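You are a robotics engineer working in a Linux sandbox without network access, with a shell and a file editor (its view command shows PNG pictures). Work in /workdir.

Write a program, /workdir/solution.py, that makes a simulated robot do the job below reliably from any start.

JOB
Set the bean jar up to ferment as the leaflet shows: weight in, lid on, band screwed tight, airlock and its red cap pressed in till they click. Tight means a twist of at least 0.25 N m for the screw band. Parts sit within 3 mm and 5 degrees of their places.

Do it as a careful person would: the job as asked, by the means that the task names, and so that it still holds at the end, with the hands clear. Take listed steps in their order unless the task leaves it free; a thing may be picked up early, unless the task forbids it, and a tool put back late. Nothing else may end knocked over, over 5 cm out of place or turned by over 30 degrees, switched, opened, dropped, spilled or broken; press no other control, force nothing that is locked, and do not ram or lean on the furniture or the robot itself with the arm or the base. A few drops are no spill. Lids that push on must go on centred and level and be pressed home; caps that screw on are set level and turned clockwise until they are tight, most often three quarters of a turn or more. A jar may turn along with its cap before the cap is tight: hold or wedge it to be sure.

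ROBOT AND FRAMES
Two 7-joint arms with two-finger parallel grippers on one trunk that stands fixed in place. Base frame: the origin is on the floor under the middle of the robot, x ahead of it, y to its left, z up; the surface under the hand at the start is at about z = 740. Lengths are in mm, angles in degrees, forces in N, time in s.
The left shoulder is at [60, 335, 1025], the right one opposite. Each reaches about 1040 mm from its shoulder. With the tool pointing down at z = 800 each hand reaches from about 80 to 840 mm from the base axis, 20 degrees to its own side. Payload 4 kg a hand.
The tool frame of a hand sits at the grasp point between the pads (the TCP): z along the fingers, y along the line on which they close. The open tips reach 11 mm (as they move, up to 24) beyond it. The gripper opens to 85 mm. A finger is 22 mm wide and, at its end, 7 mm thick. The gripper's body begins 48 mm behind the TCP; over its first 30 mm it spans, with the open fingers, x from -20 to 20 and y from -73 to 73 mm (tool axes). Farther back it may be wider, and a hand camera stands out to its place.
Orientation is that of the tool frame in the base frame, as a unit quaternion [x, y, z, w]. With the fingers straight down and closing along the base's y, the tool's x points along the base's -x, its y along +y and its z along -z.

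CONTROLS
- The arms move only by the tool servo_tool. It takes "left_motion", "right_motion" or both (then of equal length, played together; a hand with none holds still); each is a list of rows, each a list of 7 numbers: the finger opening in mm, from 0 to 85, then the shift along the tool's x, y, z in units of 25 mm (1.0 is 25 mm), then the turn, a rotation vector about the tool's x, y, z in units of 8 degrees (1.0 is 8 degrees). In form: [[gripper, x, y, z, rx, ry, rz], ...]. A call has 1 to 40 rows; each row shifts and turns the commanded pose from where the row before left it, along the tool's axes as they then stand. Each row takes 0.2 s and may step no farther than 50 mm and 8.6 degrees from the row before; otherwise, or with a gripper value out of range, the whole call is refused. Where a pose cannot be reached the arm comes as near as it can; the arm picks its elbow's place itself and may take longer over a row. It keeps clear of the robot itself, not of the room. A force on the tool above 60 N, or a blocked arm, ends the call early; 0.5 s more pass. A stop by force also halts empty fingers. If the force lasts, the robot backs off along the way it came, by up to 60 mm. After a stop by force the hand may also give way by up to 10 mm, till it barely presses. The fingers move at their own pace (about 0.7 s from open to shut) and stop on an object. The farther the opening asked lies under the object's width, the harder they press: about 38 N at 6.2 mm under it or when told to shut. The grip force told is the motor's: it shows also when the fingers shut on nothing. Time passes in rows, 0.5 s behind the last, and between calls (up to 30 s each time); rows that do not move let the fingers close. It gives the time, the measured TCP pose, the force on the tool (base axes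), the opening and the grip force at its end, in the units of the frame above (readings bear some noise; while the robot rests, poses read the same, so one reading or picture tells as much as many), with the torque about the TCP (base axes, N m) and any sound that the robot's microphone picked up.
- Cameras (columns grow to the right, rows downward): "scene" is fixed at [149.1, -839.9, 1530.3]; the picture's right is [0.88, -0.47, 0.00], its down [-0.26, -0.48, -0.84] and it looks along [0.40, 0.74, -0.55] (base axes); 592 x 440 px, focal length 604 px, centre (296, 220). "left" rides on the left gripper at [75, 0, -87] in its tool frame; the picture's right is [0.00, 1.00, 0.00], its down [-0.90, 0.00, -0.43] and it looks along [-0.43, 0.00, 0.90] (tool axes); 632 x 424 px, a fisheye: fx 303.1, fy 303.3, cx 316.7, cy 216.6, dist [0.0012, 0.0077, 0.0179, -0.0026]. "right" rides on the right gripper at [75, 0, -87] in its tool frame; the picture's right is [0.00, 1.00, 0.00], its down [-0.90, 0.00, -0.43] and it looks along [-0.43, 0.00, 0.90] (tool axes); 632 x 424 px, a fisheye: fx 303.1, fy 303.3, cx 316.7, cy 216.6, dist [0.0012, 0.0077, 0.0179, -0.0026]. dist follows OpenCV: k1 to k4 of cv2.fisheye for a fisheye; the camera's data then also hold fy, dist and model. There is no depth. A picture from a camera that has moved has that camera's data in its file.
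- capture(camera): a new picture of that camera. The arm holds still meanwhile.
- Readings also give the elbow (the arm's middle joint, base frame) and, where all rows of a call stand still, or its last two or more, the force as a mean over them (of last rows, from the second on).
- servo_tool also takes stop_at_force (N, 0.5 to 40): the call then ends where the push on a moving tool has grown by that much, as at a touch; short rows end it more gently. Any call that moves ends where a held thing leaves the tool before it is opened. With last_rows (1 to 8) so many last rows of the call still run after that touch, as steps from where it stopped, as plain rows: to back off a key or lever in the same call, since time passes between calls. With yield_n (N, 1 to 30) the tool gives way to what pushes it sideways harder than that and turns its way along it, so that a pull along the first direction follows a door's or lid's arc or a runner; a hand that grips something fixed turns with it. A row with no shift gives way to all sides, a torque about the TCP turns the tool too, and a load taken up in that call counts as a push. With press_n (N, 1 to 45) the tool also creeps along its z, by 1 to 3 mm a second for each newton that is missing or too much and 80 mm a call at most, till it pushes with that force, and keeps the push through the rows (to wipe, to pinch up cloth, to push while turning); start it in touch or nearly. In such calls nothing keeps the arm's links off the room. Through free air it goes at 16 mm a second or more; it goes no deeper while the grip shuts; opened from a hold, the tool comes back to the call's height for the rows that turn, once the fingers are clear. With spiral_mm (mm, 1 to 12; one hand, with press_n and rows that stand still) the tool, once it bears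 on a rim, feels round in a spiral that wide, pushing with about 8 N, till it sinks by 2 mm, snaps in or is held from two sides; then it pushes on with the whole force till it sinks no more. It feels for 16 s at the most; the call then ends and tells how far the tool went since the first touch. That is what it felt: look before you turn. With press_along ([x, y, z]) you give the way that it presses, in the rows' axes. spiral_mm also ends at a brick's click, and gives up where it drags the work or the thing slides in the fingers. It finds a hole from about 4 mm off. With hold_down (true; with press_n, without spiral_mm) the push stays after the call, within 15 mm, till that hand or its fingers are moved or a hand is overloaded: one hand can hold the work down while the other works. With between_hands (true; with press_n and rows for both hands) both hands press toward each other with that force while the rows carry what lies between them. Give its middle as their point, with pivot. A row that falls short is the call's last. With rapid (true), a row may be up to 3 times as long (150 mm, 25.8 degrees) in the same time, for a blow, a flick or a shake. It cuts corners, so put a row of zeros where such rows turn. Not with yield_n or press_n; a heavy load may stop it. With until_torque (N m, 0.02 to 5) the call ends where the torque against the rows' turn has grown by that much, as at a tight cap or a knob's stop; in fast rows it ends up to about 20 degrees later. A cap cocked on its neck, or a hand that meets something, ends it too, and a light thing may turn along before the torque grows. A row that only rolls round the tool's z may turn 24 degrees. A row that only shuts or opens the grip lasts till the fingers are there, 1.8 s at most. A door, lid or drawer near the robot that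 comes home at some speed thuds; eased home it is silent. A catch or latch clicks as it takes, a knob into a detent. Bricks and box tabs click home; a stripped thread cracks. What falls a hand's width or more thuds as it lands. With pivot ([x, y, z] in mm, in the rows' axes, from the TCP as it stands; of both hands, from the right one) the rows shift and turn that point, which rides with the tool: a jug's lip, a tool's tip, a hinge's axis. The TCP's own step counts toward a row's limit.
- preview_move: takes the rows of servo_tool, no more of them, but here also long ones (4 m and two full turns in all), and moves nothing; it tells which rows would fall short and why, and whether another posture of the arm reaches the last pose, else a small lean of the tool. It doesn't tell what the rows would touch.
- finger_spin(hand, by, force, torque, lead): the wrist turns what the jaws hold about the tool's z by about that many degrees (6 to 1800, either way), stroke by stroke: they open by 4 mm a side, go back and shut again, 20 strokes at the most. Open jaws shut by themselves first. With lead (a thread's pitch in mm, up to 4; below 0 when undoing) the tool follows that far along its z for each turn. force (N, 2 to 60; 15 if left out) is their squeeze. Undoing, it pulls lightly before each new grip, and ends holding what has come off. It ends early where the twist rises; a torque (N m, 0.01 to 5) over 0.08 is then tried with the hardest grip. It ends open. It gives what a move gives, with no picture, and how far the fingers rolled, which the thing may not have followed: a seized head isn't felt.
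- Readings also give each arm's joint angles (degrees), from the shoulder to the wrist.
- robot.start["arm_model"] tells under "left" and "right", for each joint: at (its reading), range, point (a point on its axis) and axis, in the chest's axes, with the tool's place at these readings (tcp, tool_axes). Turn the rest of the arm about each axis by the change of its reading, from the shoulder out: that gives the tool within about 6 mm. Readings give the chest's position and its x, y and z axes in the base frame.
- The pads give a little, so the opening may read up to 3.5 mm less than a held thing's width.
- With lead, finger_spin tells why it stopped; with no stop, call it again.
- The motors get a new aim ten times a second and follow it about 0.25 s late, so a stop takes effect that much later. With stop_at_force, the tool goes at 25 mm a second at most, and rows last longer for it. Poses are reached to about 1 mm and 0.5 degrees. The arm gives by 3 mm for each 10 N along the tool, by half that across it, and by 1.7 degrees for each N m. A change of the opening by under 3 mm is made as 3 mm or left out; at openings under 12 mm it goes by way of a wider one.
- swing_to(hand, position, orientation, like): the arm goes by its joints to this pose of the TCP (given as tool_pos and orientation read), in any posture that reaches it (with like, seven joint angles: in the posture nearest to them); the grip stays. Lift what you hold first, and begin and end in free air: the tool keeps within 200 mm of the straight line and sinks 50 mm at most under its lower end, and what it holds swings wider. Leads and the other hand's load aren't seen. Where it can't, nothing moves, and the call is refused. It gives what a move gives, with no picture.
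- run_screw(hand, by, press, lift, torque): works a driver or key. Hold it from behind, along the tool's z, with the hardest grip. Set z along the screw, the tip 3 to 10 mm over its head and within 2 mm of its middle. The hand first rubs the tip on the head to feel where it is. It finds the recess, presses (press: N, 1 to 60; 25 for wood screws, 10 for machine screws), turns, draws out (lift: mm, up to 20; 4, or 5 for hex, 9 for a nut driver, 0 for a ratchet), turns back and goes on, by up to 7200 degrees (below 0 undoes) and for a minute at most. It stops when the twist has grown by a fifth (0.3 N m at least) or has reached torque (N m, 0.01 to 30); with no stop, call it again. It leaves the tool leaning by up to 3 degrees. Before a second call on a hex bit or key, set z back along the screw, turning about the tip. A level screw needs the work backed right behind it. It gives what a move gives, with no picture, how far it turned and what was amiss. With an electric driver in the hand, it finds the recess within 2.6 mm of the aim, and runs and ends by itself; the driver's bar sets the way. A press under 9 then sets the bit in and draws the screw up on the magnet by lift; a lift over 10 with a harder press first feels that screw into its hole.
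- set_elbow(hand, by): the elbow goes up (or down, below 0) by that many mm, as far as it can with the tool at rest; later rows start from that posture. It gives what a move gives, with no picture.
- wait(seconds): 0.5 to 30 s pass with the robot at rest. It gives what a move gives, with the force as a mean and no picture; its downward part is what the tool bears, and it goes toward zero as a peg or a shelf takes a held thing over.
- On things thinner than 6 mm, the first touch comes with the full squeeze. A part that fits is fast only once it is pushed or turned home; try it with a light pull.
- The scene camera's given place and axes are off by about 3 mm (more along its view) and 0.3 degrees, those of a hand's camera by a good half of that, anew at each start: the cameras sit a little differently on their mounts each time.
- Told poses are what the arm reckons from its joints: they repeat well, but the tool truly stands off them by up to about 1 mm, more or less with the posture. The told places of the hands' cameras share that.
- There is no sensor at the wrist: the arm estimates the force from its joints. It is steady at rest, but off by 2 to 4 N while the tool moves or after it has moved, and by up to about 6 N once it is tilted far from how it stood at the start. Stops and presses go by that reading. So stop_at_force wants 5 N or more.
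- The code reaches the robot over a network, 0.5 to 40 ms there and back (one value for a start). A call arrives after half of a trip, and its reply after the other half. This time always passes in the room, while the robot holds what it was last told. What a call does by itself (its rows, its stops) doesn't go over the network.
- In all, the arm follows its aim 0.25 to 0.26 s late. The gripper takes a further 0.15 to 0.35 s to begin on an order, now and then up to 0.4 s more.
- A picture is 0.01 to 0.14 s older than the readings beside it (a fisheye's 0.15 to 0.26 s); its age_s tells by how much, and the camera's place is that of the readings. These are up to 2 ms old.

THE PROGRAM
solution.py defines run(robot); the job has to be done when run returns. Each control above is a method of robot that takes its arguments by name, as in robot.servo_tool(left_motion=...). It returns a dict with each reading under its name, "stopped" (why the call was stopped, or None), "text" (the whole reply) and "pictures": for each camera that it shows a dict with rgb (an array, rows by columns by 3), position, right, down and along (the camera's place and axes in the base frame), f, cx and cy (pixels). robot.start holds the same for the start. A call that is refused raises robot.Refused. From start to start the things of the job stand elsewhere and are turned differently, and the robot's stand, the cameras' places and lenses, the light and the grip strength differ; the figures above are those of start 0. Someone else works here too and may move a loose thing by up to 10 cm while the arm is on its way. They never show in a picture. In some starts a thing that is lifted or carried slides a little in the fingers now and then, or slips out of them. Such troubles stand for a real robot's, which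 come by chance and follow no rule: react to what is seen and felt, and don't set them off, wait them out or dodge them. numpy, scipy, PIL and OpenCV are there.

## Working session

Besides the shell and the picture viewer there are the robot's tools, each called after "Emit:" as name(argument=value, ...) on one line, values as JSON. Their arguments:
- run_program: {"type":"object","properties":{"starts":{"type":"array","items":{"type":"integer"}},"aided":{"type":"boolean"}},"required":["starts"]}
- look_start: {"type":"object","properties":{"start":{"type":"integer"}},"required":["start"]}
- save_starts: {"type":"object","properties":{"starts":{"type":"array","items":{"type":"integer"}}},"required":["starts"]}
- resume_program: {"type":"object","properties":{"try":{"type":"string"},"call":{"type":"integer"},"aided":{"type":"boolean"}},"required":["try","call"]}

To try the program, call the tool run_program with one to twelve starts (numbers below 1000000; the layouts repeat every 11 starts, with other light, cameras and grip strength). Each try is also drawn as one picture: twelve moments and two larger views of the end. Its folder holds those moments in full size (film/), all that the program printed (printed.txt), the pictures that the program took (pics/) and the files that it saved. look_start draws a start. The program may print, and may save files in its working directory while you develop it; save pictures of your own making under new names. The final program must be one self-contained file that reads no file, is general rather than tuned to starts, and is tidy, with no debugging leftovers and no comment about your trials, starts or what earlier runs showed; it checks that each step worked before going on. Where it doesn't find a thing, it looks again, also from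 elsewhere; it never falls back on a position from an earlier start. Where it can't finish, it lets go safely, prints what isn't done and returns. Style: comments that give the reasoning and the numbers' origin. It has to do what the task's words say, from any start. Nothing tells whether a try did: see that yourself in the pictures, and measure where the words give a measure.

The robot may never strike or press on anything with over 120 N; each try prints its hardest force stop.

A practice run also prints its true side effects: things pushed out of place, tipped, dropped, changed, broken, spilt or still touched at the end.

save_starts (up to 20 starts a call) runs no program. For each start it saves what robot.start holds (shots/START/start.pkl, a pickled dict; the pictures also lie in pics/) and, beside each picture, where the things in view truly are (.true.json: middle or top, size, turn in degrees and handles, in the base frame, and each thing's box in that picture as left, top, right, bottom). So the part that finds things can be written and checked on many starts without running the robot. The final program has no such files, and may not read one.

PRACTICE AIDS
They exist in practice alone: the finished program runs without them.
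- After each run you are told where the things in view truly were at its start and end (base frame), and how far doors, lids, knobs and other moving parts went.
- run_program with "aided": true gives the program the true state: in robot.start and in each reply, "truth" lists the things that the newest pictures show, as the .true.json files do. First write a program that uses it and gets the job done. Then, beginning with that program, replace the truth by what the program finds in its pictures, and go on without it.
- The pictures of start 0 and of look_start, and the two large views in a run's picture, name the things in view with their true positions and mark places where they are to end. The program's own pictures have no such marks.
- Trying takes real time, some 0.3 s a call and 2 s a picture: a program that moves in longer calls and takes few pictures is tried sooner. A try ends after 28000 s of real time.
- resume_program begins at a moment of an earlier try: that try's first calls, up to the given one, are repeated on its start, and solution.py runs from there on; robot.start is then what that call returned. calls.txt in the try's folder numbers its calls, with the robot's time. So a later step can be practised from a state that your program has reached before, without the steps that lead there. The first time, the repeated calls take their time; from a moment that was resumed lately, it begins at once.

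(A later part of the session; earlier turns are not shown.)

View /tmp/last073.png

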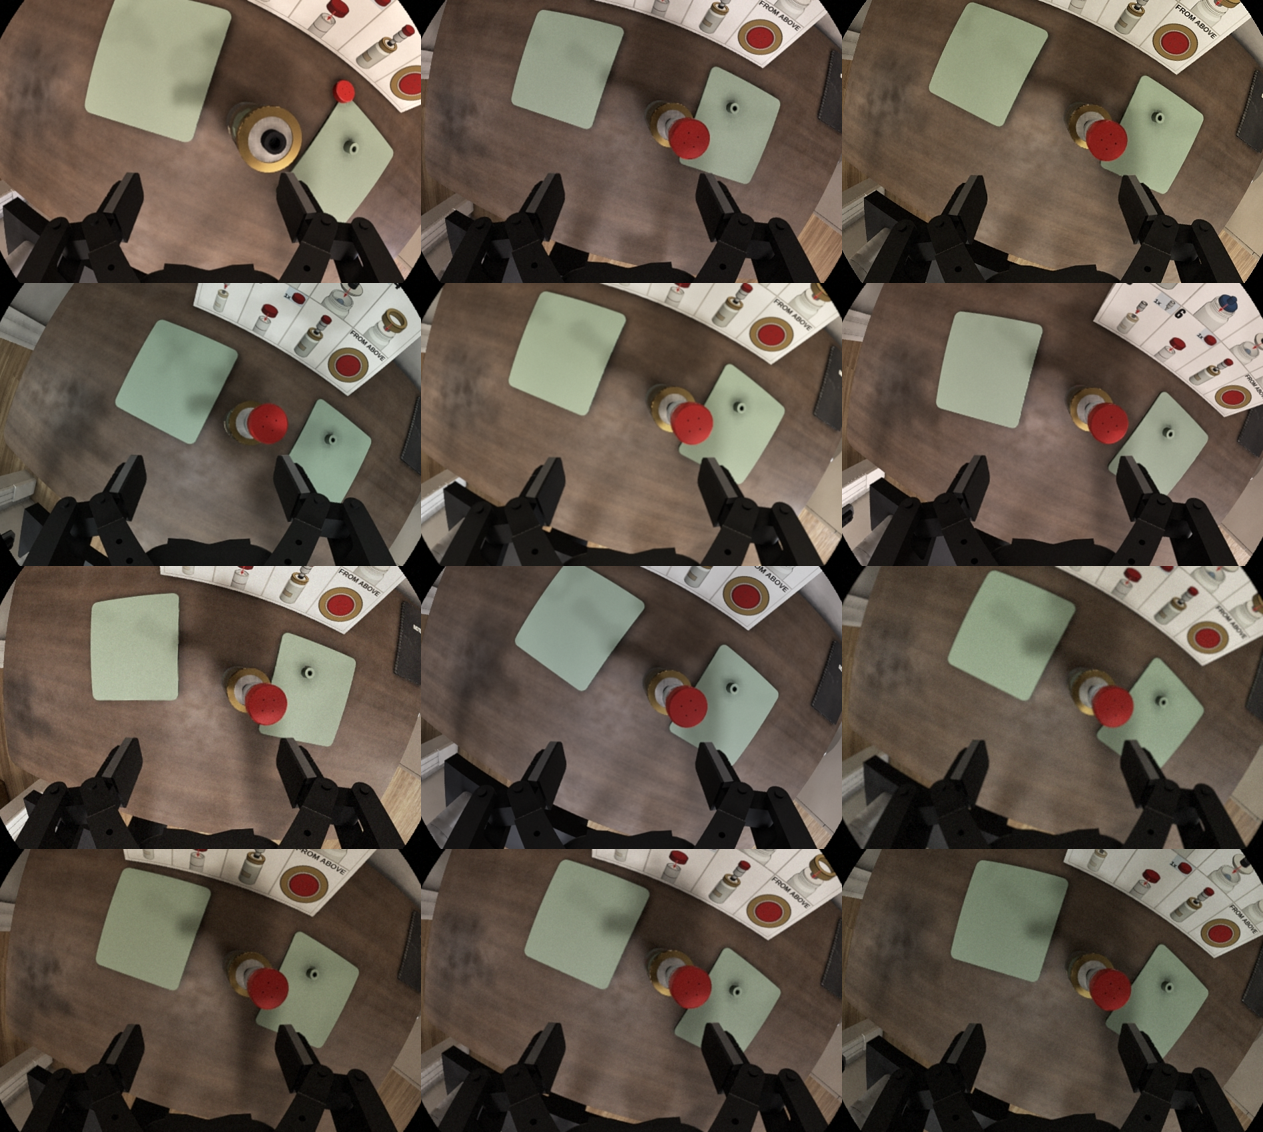

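Emit:
run_program(starts=[170,171,172,173,174,175,176,177,178,179,180,181], aided=false)

```text
start 170: the program ran to its end; ended at 587 s after 377 calls; force stops 0; side effects: none; picture: runs/074_start170/film.png
truly, at the start (base frame, mm): bean jar middle [710.0, -114.0, 807.0], turned -80.0 degrees; pickle weight middle [864.0, 28.0, 759.0], turned -165.0 degrees; vented lid middle [710.0, 179.0, 759.0], turned 178.0 degrees; screw band middle [682.0, 24.0, 757.0], turned -164.0 degrees; airlock middle [711.0, -376.0, 764.0], turned 42.0 degrees; airlock cap middle [782.0, -325.0, 755.0], turned 180.0 degrees
truly, at the end (base frame, mm): bean jar middle [710.0, -113.0, 807.0], turned -83.0 degrees; pickle weight middle [710.0, -113.0, 855.0], turned 106.0 degrees; vented lid middle [710.0, -113.0, 880.0], turned 163.0 degrees; screw band middle [710.0, -113.0, 871.0], turned 22.0 degrees; airlock middle [710.0, -113.0, 920.0], turned -110.0 degrees; airlock cap middle [710.0, -113.0, 964.0], turned 168.0 degrees; pale green peg board middle [742.0, -281.0, 754.0], turned -89.0 degrees; pale green board middle [746.0, 110.0, 744.0], turned -90.0 degrees
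Done: the jar is set up to ferment.

start 171: the program ran to its end; ended at 545 s after 361 calls; force stops 0; side effects: none; picture: runs/074_start171/film.png
truly, at the start (base frame, mm): bean jar middle [660.0, -59.0, 807.0], turned -81.0 degrees; pickle weight middle [616.0, 89.0, 761.0], turned -116.0 degrees; vented lid middle [758.0, 255.0, 759.0], turned 121.0 degrees; screw band middle [604.0, 188.0, 757.0], turned -15.0 degrees; airlock middle [646.0, -342.0, 764.0], turned 5.0 degrees; airlock cap middle [607.0, -228.0, 755.0], turned 135.0 degrees; pale green peg board middle [696.0, -240.0, 754.0], turned -90.0 degrees
truly, at the end (base frame, mm): bean jar middle [656.0, -60.0, 807.0], turned -85.0 degrees; pickle weight middle [657.0, -59.0, 855.0], turned -120.0 degrees; vented lid middle [656.0, -60.0, 880.0], turned 121.0 degrees; screw band middle [656.0, -60.0, 871.0], turned 158.0 degrees; airlock middle [656.0, -60.0, 920.0], turned -73.0 degrees; airlock cap middle [656.0, -60.0, 964.0], turned 153.0 degrees; pale green peg board middle [696.0, -240.0, 754.0], turned -90.0 degrees; pale green board middle [689.0, 171.0, 744.0], turned -93.0 degrees
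Trouble: the airlock slipped out of the fingers.
Done: the jar is set up to ferment.

start 172: the program ran to its end; ended at 585 s after 377 calls; force stops 0; side effects: none; picture: runs/074_start172/film.png
truly, at the start (base frame, mm): bean jar middle [711.0, 39.0, 807.0], turned -110.0 degrees; pickle weight middle [845.0, 106.0, 758.0], turned -99.0 degrees; vented lid middle [707.0, 261.0, 759.0], turned 72.0 degrees; screw band middle [655.0, 170.0, 757.0], turned -171.0 degrees; airlock middle [706.0, -254.0, 764.0], turned 56.0 degrees; airlock cap middle [625.0, -151.0, 753.0], turned -80.0 degrees
truly, at the end (base frame, mm): bean jar middle [711.0, 41.0, 807.0], turned -118.0 degrees; pickle weight middle [711.0, 42.0, 855.0], turned -10.0 degrees; vented lid middle [710.0, 41.0, 880.0], turned 56.0 degrees; screw band middle [711.0, 41.0, 871.0], turned 2.0 degrees; airlock middle [710.0, 41.0, 921.0], turned -120.0 degrees; airlock cap middle [711.0, 42.0, 964.0], turned -91.0 degrees; pale green board middle [727.0, 203.0, 744.0], turned -86.0 degrees; pale green peg board middle [746.0, -190.0, 754.0], turned -90.0 degrees
Trouble: the lid is no longer where it was.
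Done: the jar is set up to ferment.

start 173: the program ran to its end; ended at 529 s after 351 calls; force stops 0; side effects: none; picture: runs/074_start173/film.png
truly, at the start (base frame, mm): bean jar middle [677.0, -80.0, 807.0], turned -83.0 degrees; pickle weight middle [707.0, 84.0, 761.0], turned 102.0 degrees; vented lid middle [785.0, 209.0, 759.0], turned 65.0 degrees; screw band middle [583.0, 75.0, 755.0], turned -46.0 degrees; airlock middle [651.0, -363.0, 764.0], turned -16.0 degrees; airlock cap middle [713.0, -303.0, 755.0], turned -138.0 degrees; pale green board middle [698.0, 146.0, 744.0], turned -91.0 degrees
truly, at the end (base frame, mm): bean jar middle [677.0, -80.0, 807.0], turned -83.0 degrees; pickle weight middle [677.0, -81.0, 855.0], turned 102.0 degrees; vented lid middle [678.0, -80.0, 880.0], turned 50.0 degrees; screw band middle [677.0, -80.0, 871.0], turned 109.0 degrees; airlock middle [678.0, -80.0, 920.0], turned -98.0 degrees; airlock cap middle [678.0, -80.0, 964.0], turned -138.0 degrees; pale green peg board middle [689.0, -265.0, 754.0], turned -96.0 degrees; pale green board middle [698.0, 146.0, 744.0], turned -91.0 degrees
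Done: the jar is set up to ferment.

start 174: the program ran to its end; ended at 532 s after 351 calls; force stops 0; side effects: none; picture: runs/074_start174/film.png
truly, at the start (base frame, mm): bean jar middle [690.0, -15.0, 807.0], turned -83.0 degrees; pickle weight middle [704.0, 149.0, 761.0], turned -20.0 degrees; vented lid middle [732.0, 269.0, 759.0], turned 105.0 degrees; screw band middle [604.0, 129.0, 757.0], turned -35.0 degrees; airlock middle [575.0, -249.0, 764.0], turned 36.0 degrees; airlock cap middle [662.0, -168.0, 755.0], turned -97.0 degrees; pale green peg board middle [681.0, -252.0, 754.0], turned -97.0 degrees; pale green board middle [664.0, 195.0, 744.0], turned -78.0 degrees
truly, at the end (base frame, mm): bean jar middle [691.0, -13.0, 807.0], turned -83.0 degrees; pickle weight middle [692.0, -14.0, 855.0], turned -21.0 degrees; vented lid middle [691.0, -13.0, 880.0], turned 115.0 degrees; screw band middle [691.0, -13.0, 871.0], turned 123.0 degrees; airlock middle [691.0, -13.0, 920.0], turned -112.0 degrees; airlock cap middle [691.0, -13.0, 964.0], turned -118.0 degrees; pale green board middle [664.0, 195.0, 744.0], turned -78.0 degrees; pale green peg board middle [681.0, -252.0, 754.0], turned -97.0 degrees
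Done: the jar is set up to ferment.

start 175: the program ran to its end; ended at 517 s after 329 calls; force stops 1, the hardest at 60 N; side effects: none; picture: runs/074_start175/film.png
truly, at the start (base frame, mm): bean jar middle [723.0, -169.0, 807.0], turned -66.0 degrees; pickle weight middle [623.0, 40.0, 758.0], turned 5.0 degrees; vented lid middle [740.0, 145.0, 759.0], turned -100.0 degrees; screw band middle [765.0, -12.0, 757.0], turned -171.0 degrees; airlock middle [716.0, -359.0, 764.0], turned 43.0 degrees; airlock cap middle [695.0, -267.0, 755.0], turned -155.0 degrees; pale green peg board middle [743.0, -339.0, 754.0], turned -89.0 degrees
truly, at the end (base frame, mm): bean jar middle [724.0, -169.0, 807.0], turned -65.0 degrees; pickle weight middle [724.0, -170.0, 855.0], turned -25.0 degrees; vented lid middle [724.0, -170.0, 880.0], turned -83.0 degrees; screw band middle [724.0, -169.0, 871.0], turned 19.0 degrees; airlock middle [724.0, -170.0, 920.0], turned -110.0 degrees; airlock cap middle [724.0, -170.0, 964.0], turned -165.0 degrees; pale green peg board middle [743.0, -339.0, 754.0], turned -89.0 degrees
Done: the jar is set up to ferment.

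start 176: the program ran to its end; ended at 509 s after 331 calls; force stops 0; side effects: none; picture: runs/074_start176/film.png
truly, at the start (base frame, mm): bean jar middle [660.0, -24.0, 807.0], turned -70.0 degrees; pickle weight middle [619.0, 216.0, 761.0], turned -174.0 degrees; vented lid middle [674.0, 282.0, 759.0], turned 83.0 degrees; screw band middle [584.0, 119.0, 755.0], turned -170.0 degrees; airlock middle [653.0, -143.0, 764.0], turned -107.0 degrees; airlock cap middle [732.0, -229.0, 755.0], turned -171.0 degrees; pale green board middle [698.0, 182.0, 744.0], turned -99.0 degrees; pale green peg board middle [685.0, -196.0, 754.0], turned -95.0 degrees
truly, at the end (base frame, mm): bean jar middle [659.0, -24.0, 807.0], turned -68.0 degrees; pickle weight middle [659.0, -25.0, 855.0], turned 176.0 degrees; vented lid middle [659.0, -23.0, 880.0], turned 70.0 degrees; screw band middle [659.0, -24.0, 871.0], turned -34.0 degrees; airlock middle [659.0, -23.0, 920.0], turned -109.0 degrees; airlock cap middle [659.0, -23.0, 964.0], turned 148.0 degrees; pale green peg board middle [685.0, -196.0, 754.0], turned -95.0 degrees; pale green board middle [698.0, 182.0, 744.0], turned -99.0 degrees
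Done: the jar is set up to ferment.

start 177: the program ran to its end; ended at 534 s after 351 calls; force stops 0; side effects: none; picture: runs/074_start177/film.png
truly, at the start (base frame, mm): bean jar middle [657.0, -66.0, 807.0], turned -110.0 degrees; pickle weight middle [725.0, 83.0, 761.0], turned -40.0 degrees; vented lid middle [785.0, 191.0, 759.0], turned 16.0 degrees; screw band middle [577.0, 122.0, 757.0], turned 121.0 degrees; airlock middle [648.0, -342.0, 764.0], turned 165.0 degrees; airlock cap middle [740.0, -255.0, 755.0], turned 86.0 degrees; pale green peg board middle [654.0, -258.0, 754.0], turned -102.0 degrees
truly, at the end (base frame, mm): bean jar middle [657.0, -63.0, 807.0], turned -111.0 degrees; pickle weight middle [658.0, -64.0, 855.0], turned -39.0 degrees; vented lid middle [658.0, -63.0, 880.0], turned 1.0 degrees; screw band middle [657.0, -63.0, 871.0], turned -83.0 degrees; airlock middle [658.0, -63.0, 920.0], turned -99.0 degrees; airlock cap middle [658.0, -63.0, 964.0], turned 77.0 degrees; pale green peg board middle [654.0, -258.0, 754.0], turned -102.0 degrees; pale green board middle [689.0, 114.0, 744.0], turned -93.0 degrees
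Done: the jar is set up to ferment.

start 178: the program ran to its end; ended at 572 s after 368 calls; force stops 0; side effects: none; picture: runs/074_start178/film.png
truly, at the start (base frame, mm): bean jar middle [729.0, -91.0, 807.0], turned -74.0 degrees; pickle weight middle [770.0, 90.0, 761.0], turned -16.0 degrees; vented lid middle [627.0, 19.0, 756.0], turned -161.0 degrees; screw band middle [669.0, 142.0, 757.0], turned 18.0 degrees; airlock middle [743.0, -195.0, 764.0], turned -109.0 degrees; airlock cap middle [708.0, -350.0, 755.0], turned 172.0 degrees; pale green board middle [746.0, 110.0, 744.0], turned -90.0 degrees
truly, at the end (base frame, mm): bean jar middle [729.0, -90.0, 807.0], turned -75.0 degrees; pickle weight middle [729.0, -91.0, 855.0], turned -16.0 degrees; vented lid middle [729.0, -90.0, 880.0], turned -117.0 degrees; screw band middle [729.0, -90.0, 871.0], turned -165.0 degrees; airlock middle [729.0, -90.0, 920.0], turned -108.0 degrees; airlock cap middle [729.0, -90.0, 964.0], turned 171.0 degrees; pale green peg board middle [730.0, -272.0, 754.0], turned -94.0 degrees; pale green board middle [746.0, 110.0, 744.0], turned -90.0 degrees
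Done: the jar is set up to ferment.

start 179: the program ran to its end; ended at 505 s after 332 calls; force stops 0; side effects: none; picture: runs/074_start179/film.png
truly, at the start (base frame, mm): bean jar middle [675.0, -85.0, 807.0], turned -100.0 degrees; pickle weight middle [702.0, 56.0, 761.0], turned -118.0 degrees; vented lid middle [761.0, 174.0, 759.0], turned -16.0 degrees; screw band middle [581.0, 15.0, 755.0], turned -164.0 degrees; airlock middle [677.0, -331.0, 764.0], turned 150.0 degrees; airlock cap middle [600.0, -197.0, 755.0], turned 26.0 degrees; pale green board middle [697.0, 91.0, 744.0], turned -92.0 degrees; pale green peg board middle [647.0, -282.0, 754.0], turned -97.0 degrees
truly, at the end (base frame, mm): bean jar middle [677.0, -83.0, 807.0], turned -101.0 degrees; pickle weight middle [677.0, -84.0, 855.0], turned -119.0 degrees; vented lid middle [678.0, -84.0, 880.0], turned -77.0 degrees; screw band middle [677.0, -83.0, 871.0], turned -19.0 degrees; airlock middle [678.0, -84.0, 921.0], turned -110.0 degrees; airlock cap middle [678.0, -83.0, 964.0], turned 15.0 degrees; pale green peg board middle [647.0, -282.0, 754.0], turned -97.0 degrees; pale green board middle [697.0, 91.0, 744.0], turned -92.0 degrees
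Done: the jar is set up to ferment.

start 180: the program ran to its end; ended at 575 s after 378 calls; force stops 0; side effects: none; picture: runs/074_start180/film.png
truly, at the start (base frame, mm): bean jar middle [661.0, -13.0, 807.0], turned -105.0 degrees; pickle weight middle [766.0, 251.0, 761.0], turned 171.0 degrees; vented lid middle [582.0, 176.0, 759.0], turned 99.0 degrees; screw band middle [727.0, 125.0, 757.0], turned 172.0 degrees; airlock middle [710.0, -279.0, 764.0], turned 137.0 degrees; airlock cap middle [793.0, -138.0, 752.0], turned -126.0 degrees; pale green peg board middle [676.0, -231.0, 754.0], turned -96.0 degrees
truly, at the end (base frame, mm): bean jar middle [662.0, -13.0, 807.0], turned -105.0 degrees; pickle weight middle [663.0, -13.0, 855.0], turned 162.0 degrees; vented lid middle [662.0, -13.0, 880.0], turned 98.0 degrees; screw band middle [662.0, -13.0, 871.0], turned -23.0 degrees; airlock middle [662.0, -13.0, 920.0], turned -110.0 degrees; airlock cap middle [662.0, -13.0, 964.0], turned -87.0 degrees; pale green peg board middle [676.0, -231.0, 754.0], turned -96.0 degrees; pale green board middle [680.0, 164.0, 744.0], turned -79.0 degrees
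Trouble: the fingers met something on their way to the screw band.
Done: the jar is set up to ferment.

start 181: the program ran to its end; ended at 559 s after 358 calls; force stops 0; side effects: none; picture: runs/074_start181/film.png
truly, at the start (base frame, mm): bean jar middle [710.0, -114.0, 807.0], turned -80.0 degrees; pickle weight middle [864.0, 28.0, 759.0], turned -165.0 degrees; vented lid middle [710.0, 179.0, 759.0], turned 178.0 degrees; screw band middle [682.0, 24.0, 757.0], turned -164.0 degrees; airlock middle [711.0, -376.0, 764.0], turned 42.0 degrees; airlock cap middle [781.0, -325.0, 755.0], turned 180.0 degrees; pale green peg board middle [742.0, -282.0, 754.0], turned -89.0 degrees
truly, at the end (base frame, mm): bean jar middle [711.0, -114.0, 807.0], turned -80.0 degrees; pickle weight middle [712.0, -114.0, 855.0], turned 102.0 degrees; vented lid middle [711.0, -114.0, 880.0], turned 172.0 degrees; screw band middle [711.0, -114.0, 871.0], turned 21.0 degrees; airlock middle [711.0, -113.0, 921.0], turned -109.0 degrees; airlock cap middle [711.0, -113.0, 964.0], turned 180.0 degrees; pale green peg board middle [742.0, -282.0, 754.0], turned -89.0 degrees; pale green board middle [746.0, 110.0, 744.0], turned -90.0 degrees
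Done: the jar is set up to ferment.
```

```bash
cd /workdir && cmp solution.py final_v9.py && cmp solution.py runs/074_start181/solution.py && echo "solution unchanged"; grep -n -i -E "stop|force" runs/074_start175/calls.txt | head; head -3 runs/074_start175/calls.txt; cat runs/074_start175/printed.txt; grep -n -E "open\(|pickle|truth|imwrite|np\.save|np\.load" solution.py | head; python3 - <<'E'
from PIL import Image
import glob
W=Image.new('RGB',(421*3,283*4))
for i,s in enumerate(range(170,182)):
    fs=sorted(glob.glob(f'runs/074_start{s}/pics/*.png'))
    W.paste(Image.open(fs[-1]).convert('RGB').resize((421,283)),((i%3)*421,(i//3)*283))
W.save('/tmp/last074.png')
E
```

```text
solution unchanged
1 5.3 s servo_tool
2 6.3 s wait
3 6.4 s capture
Done: the jar is set up to ferment.
```

View /workdir/runs/074_start175/film.png

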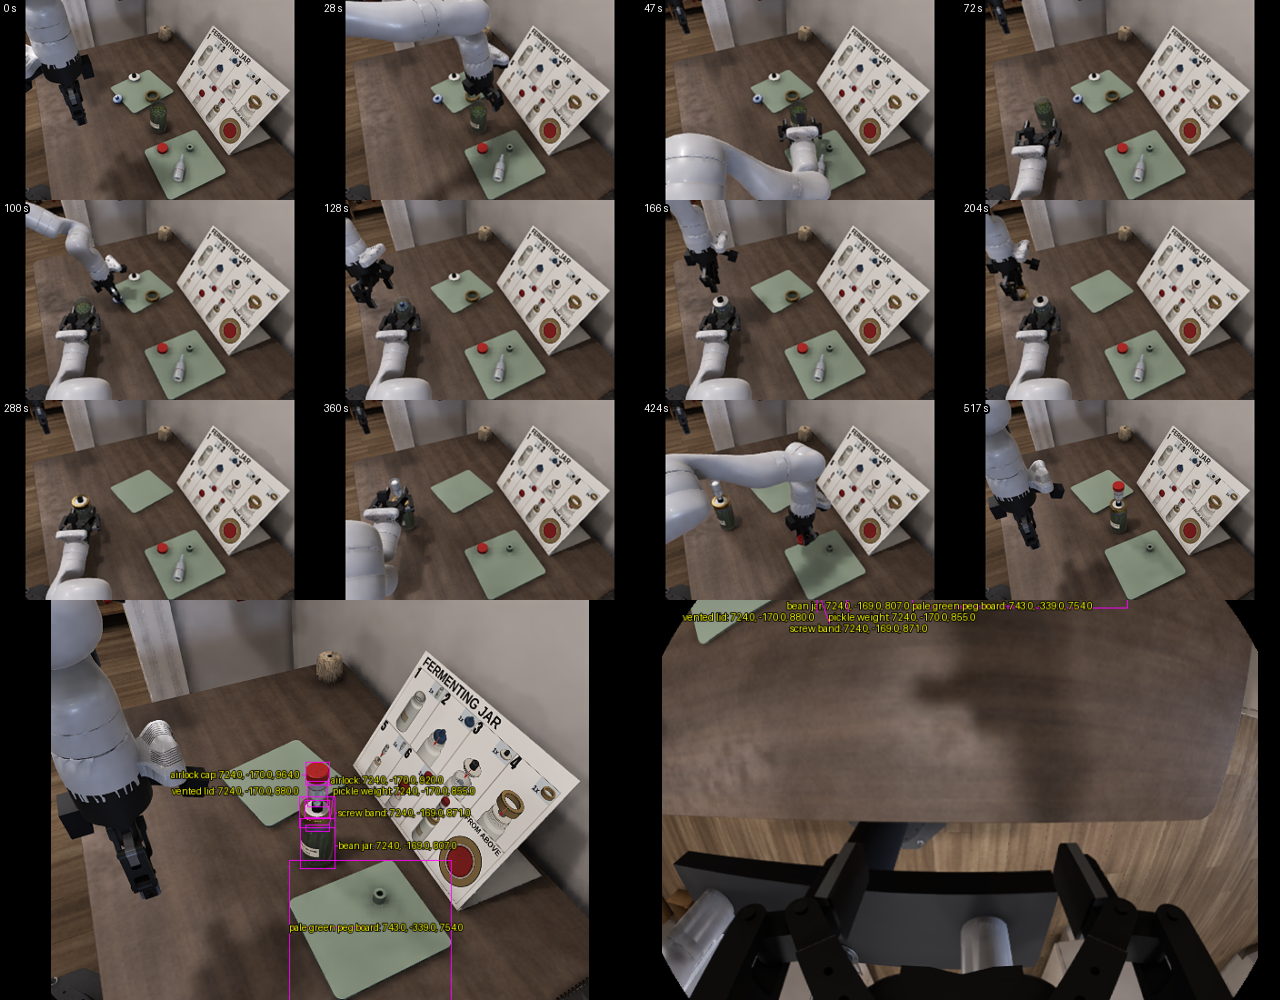

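View /tmp/last074.png

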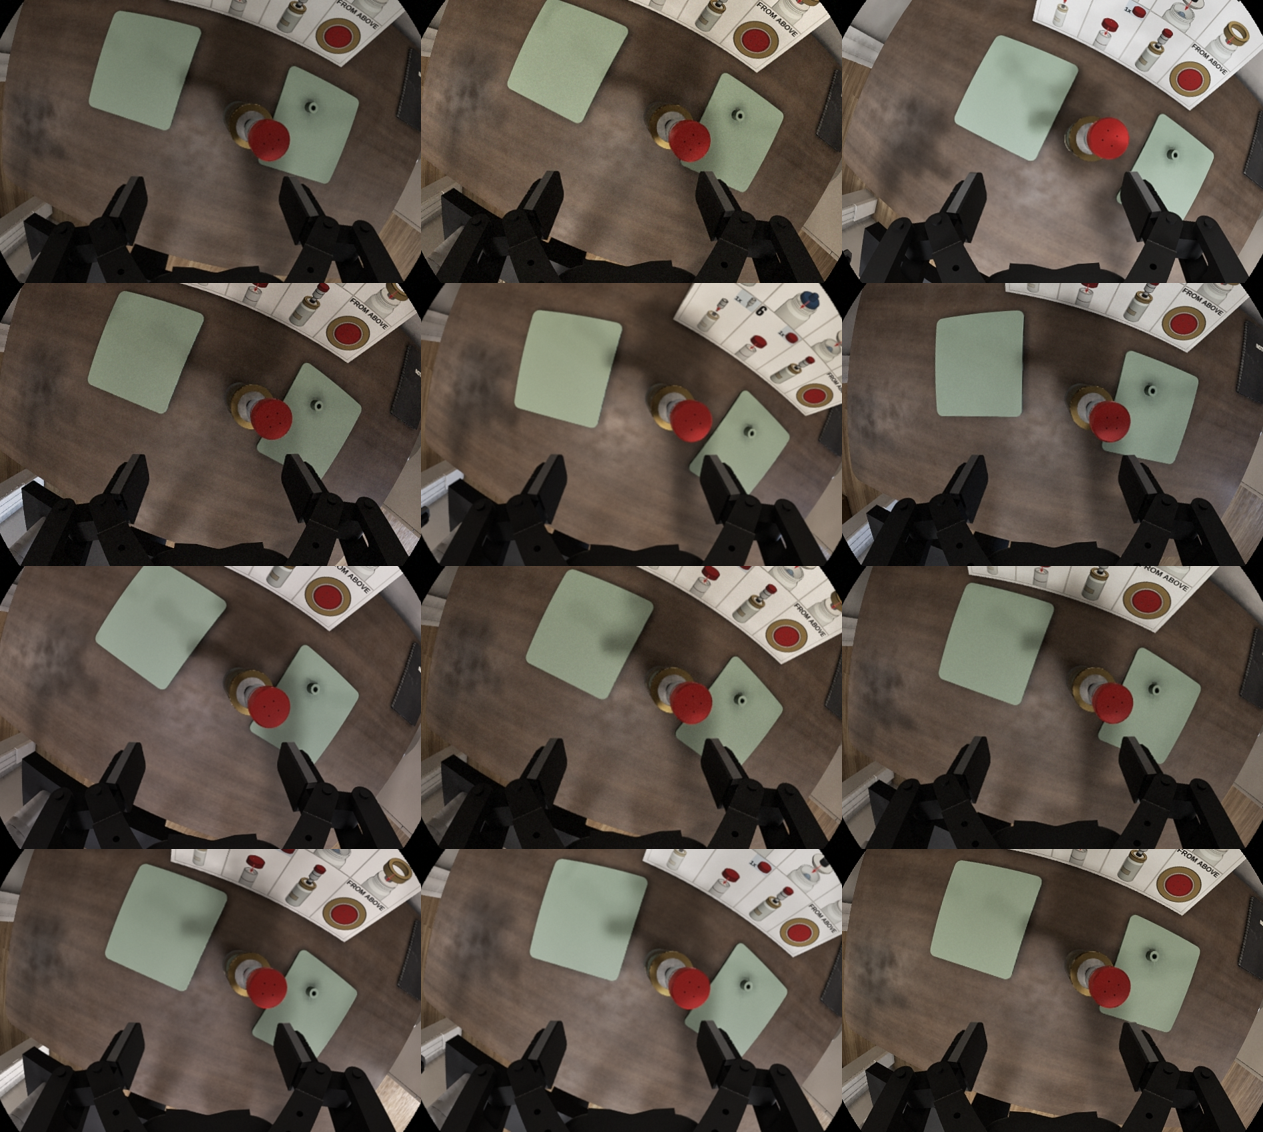

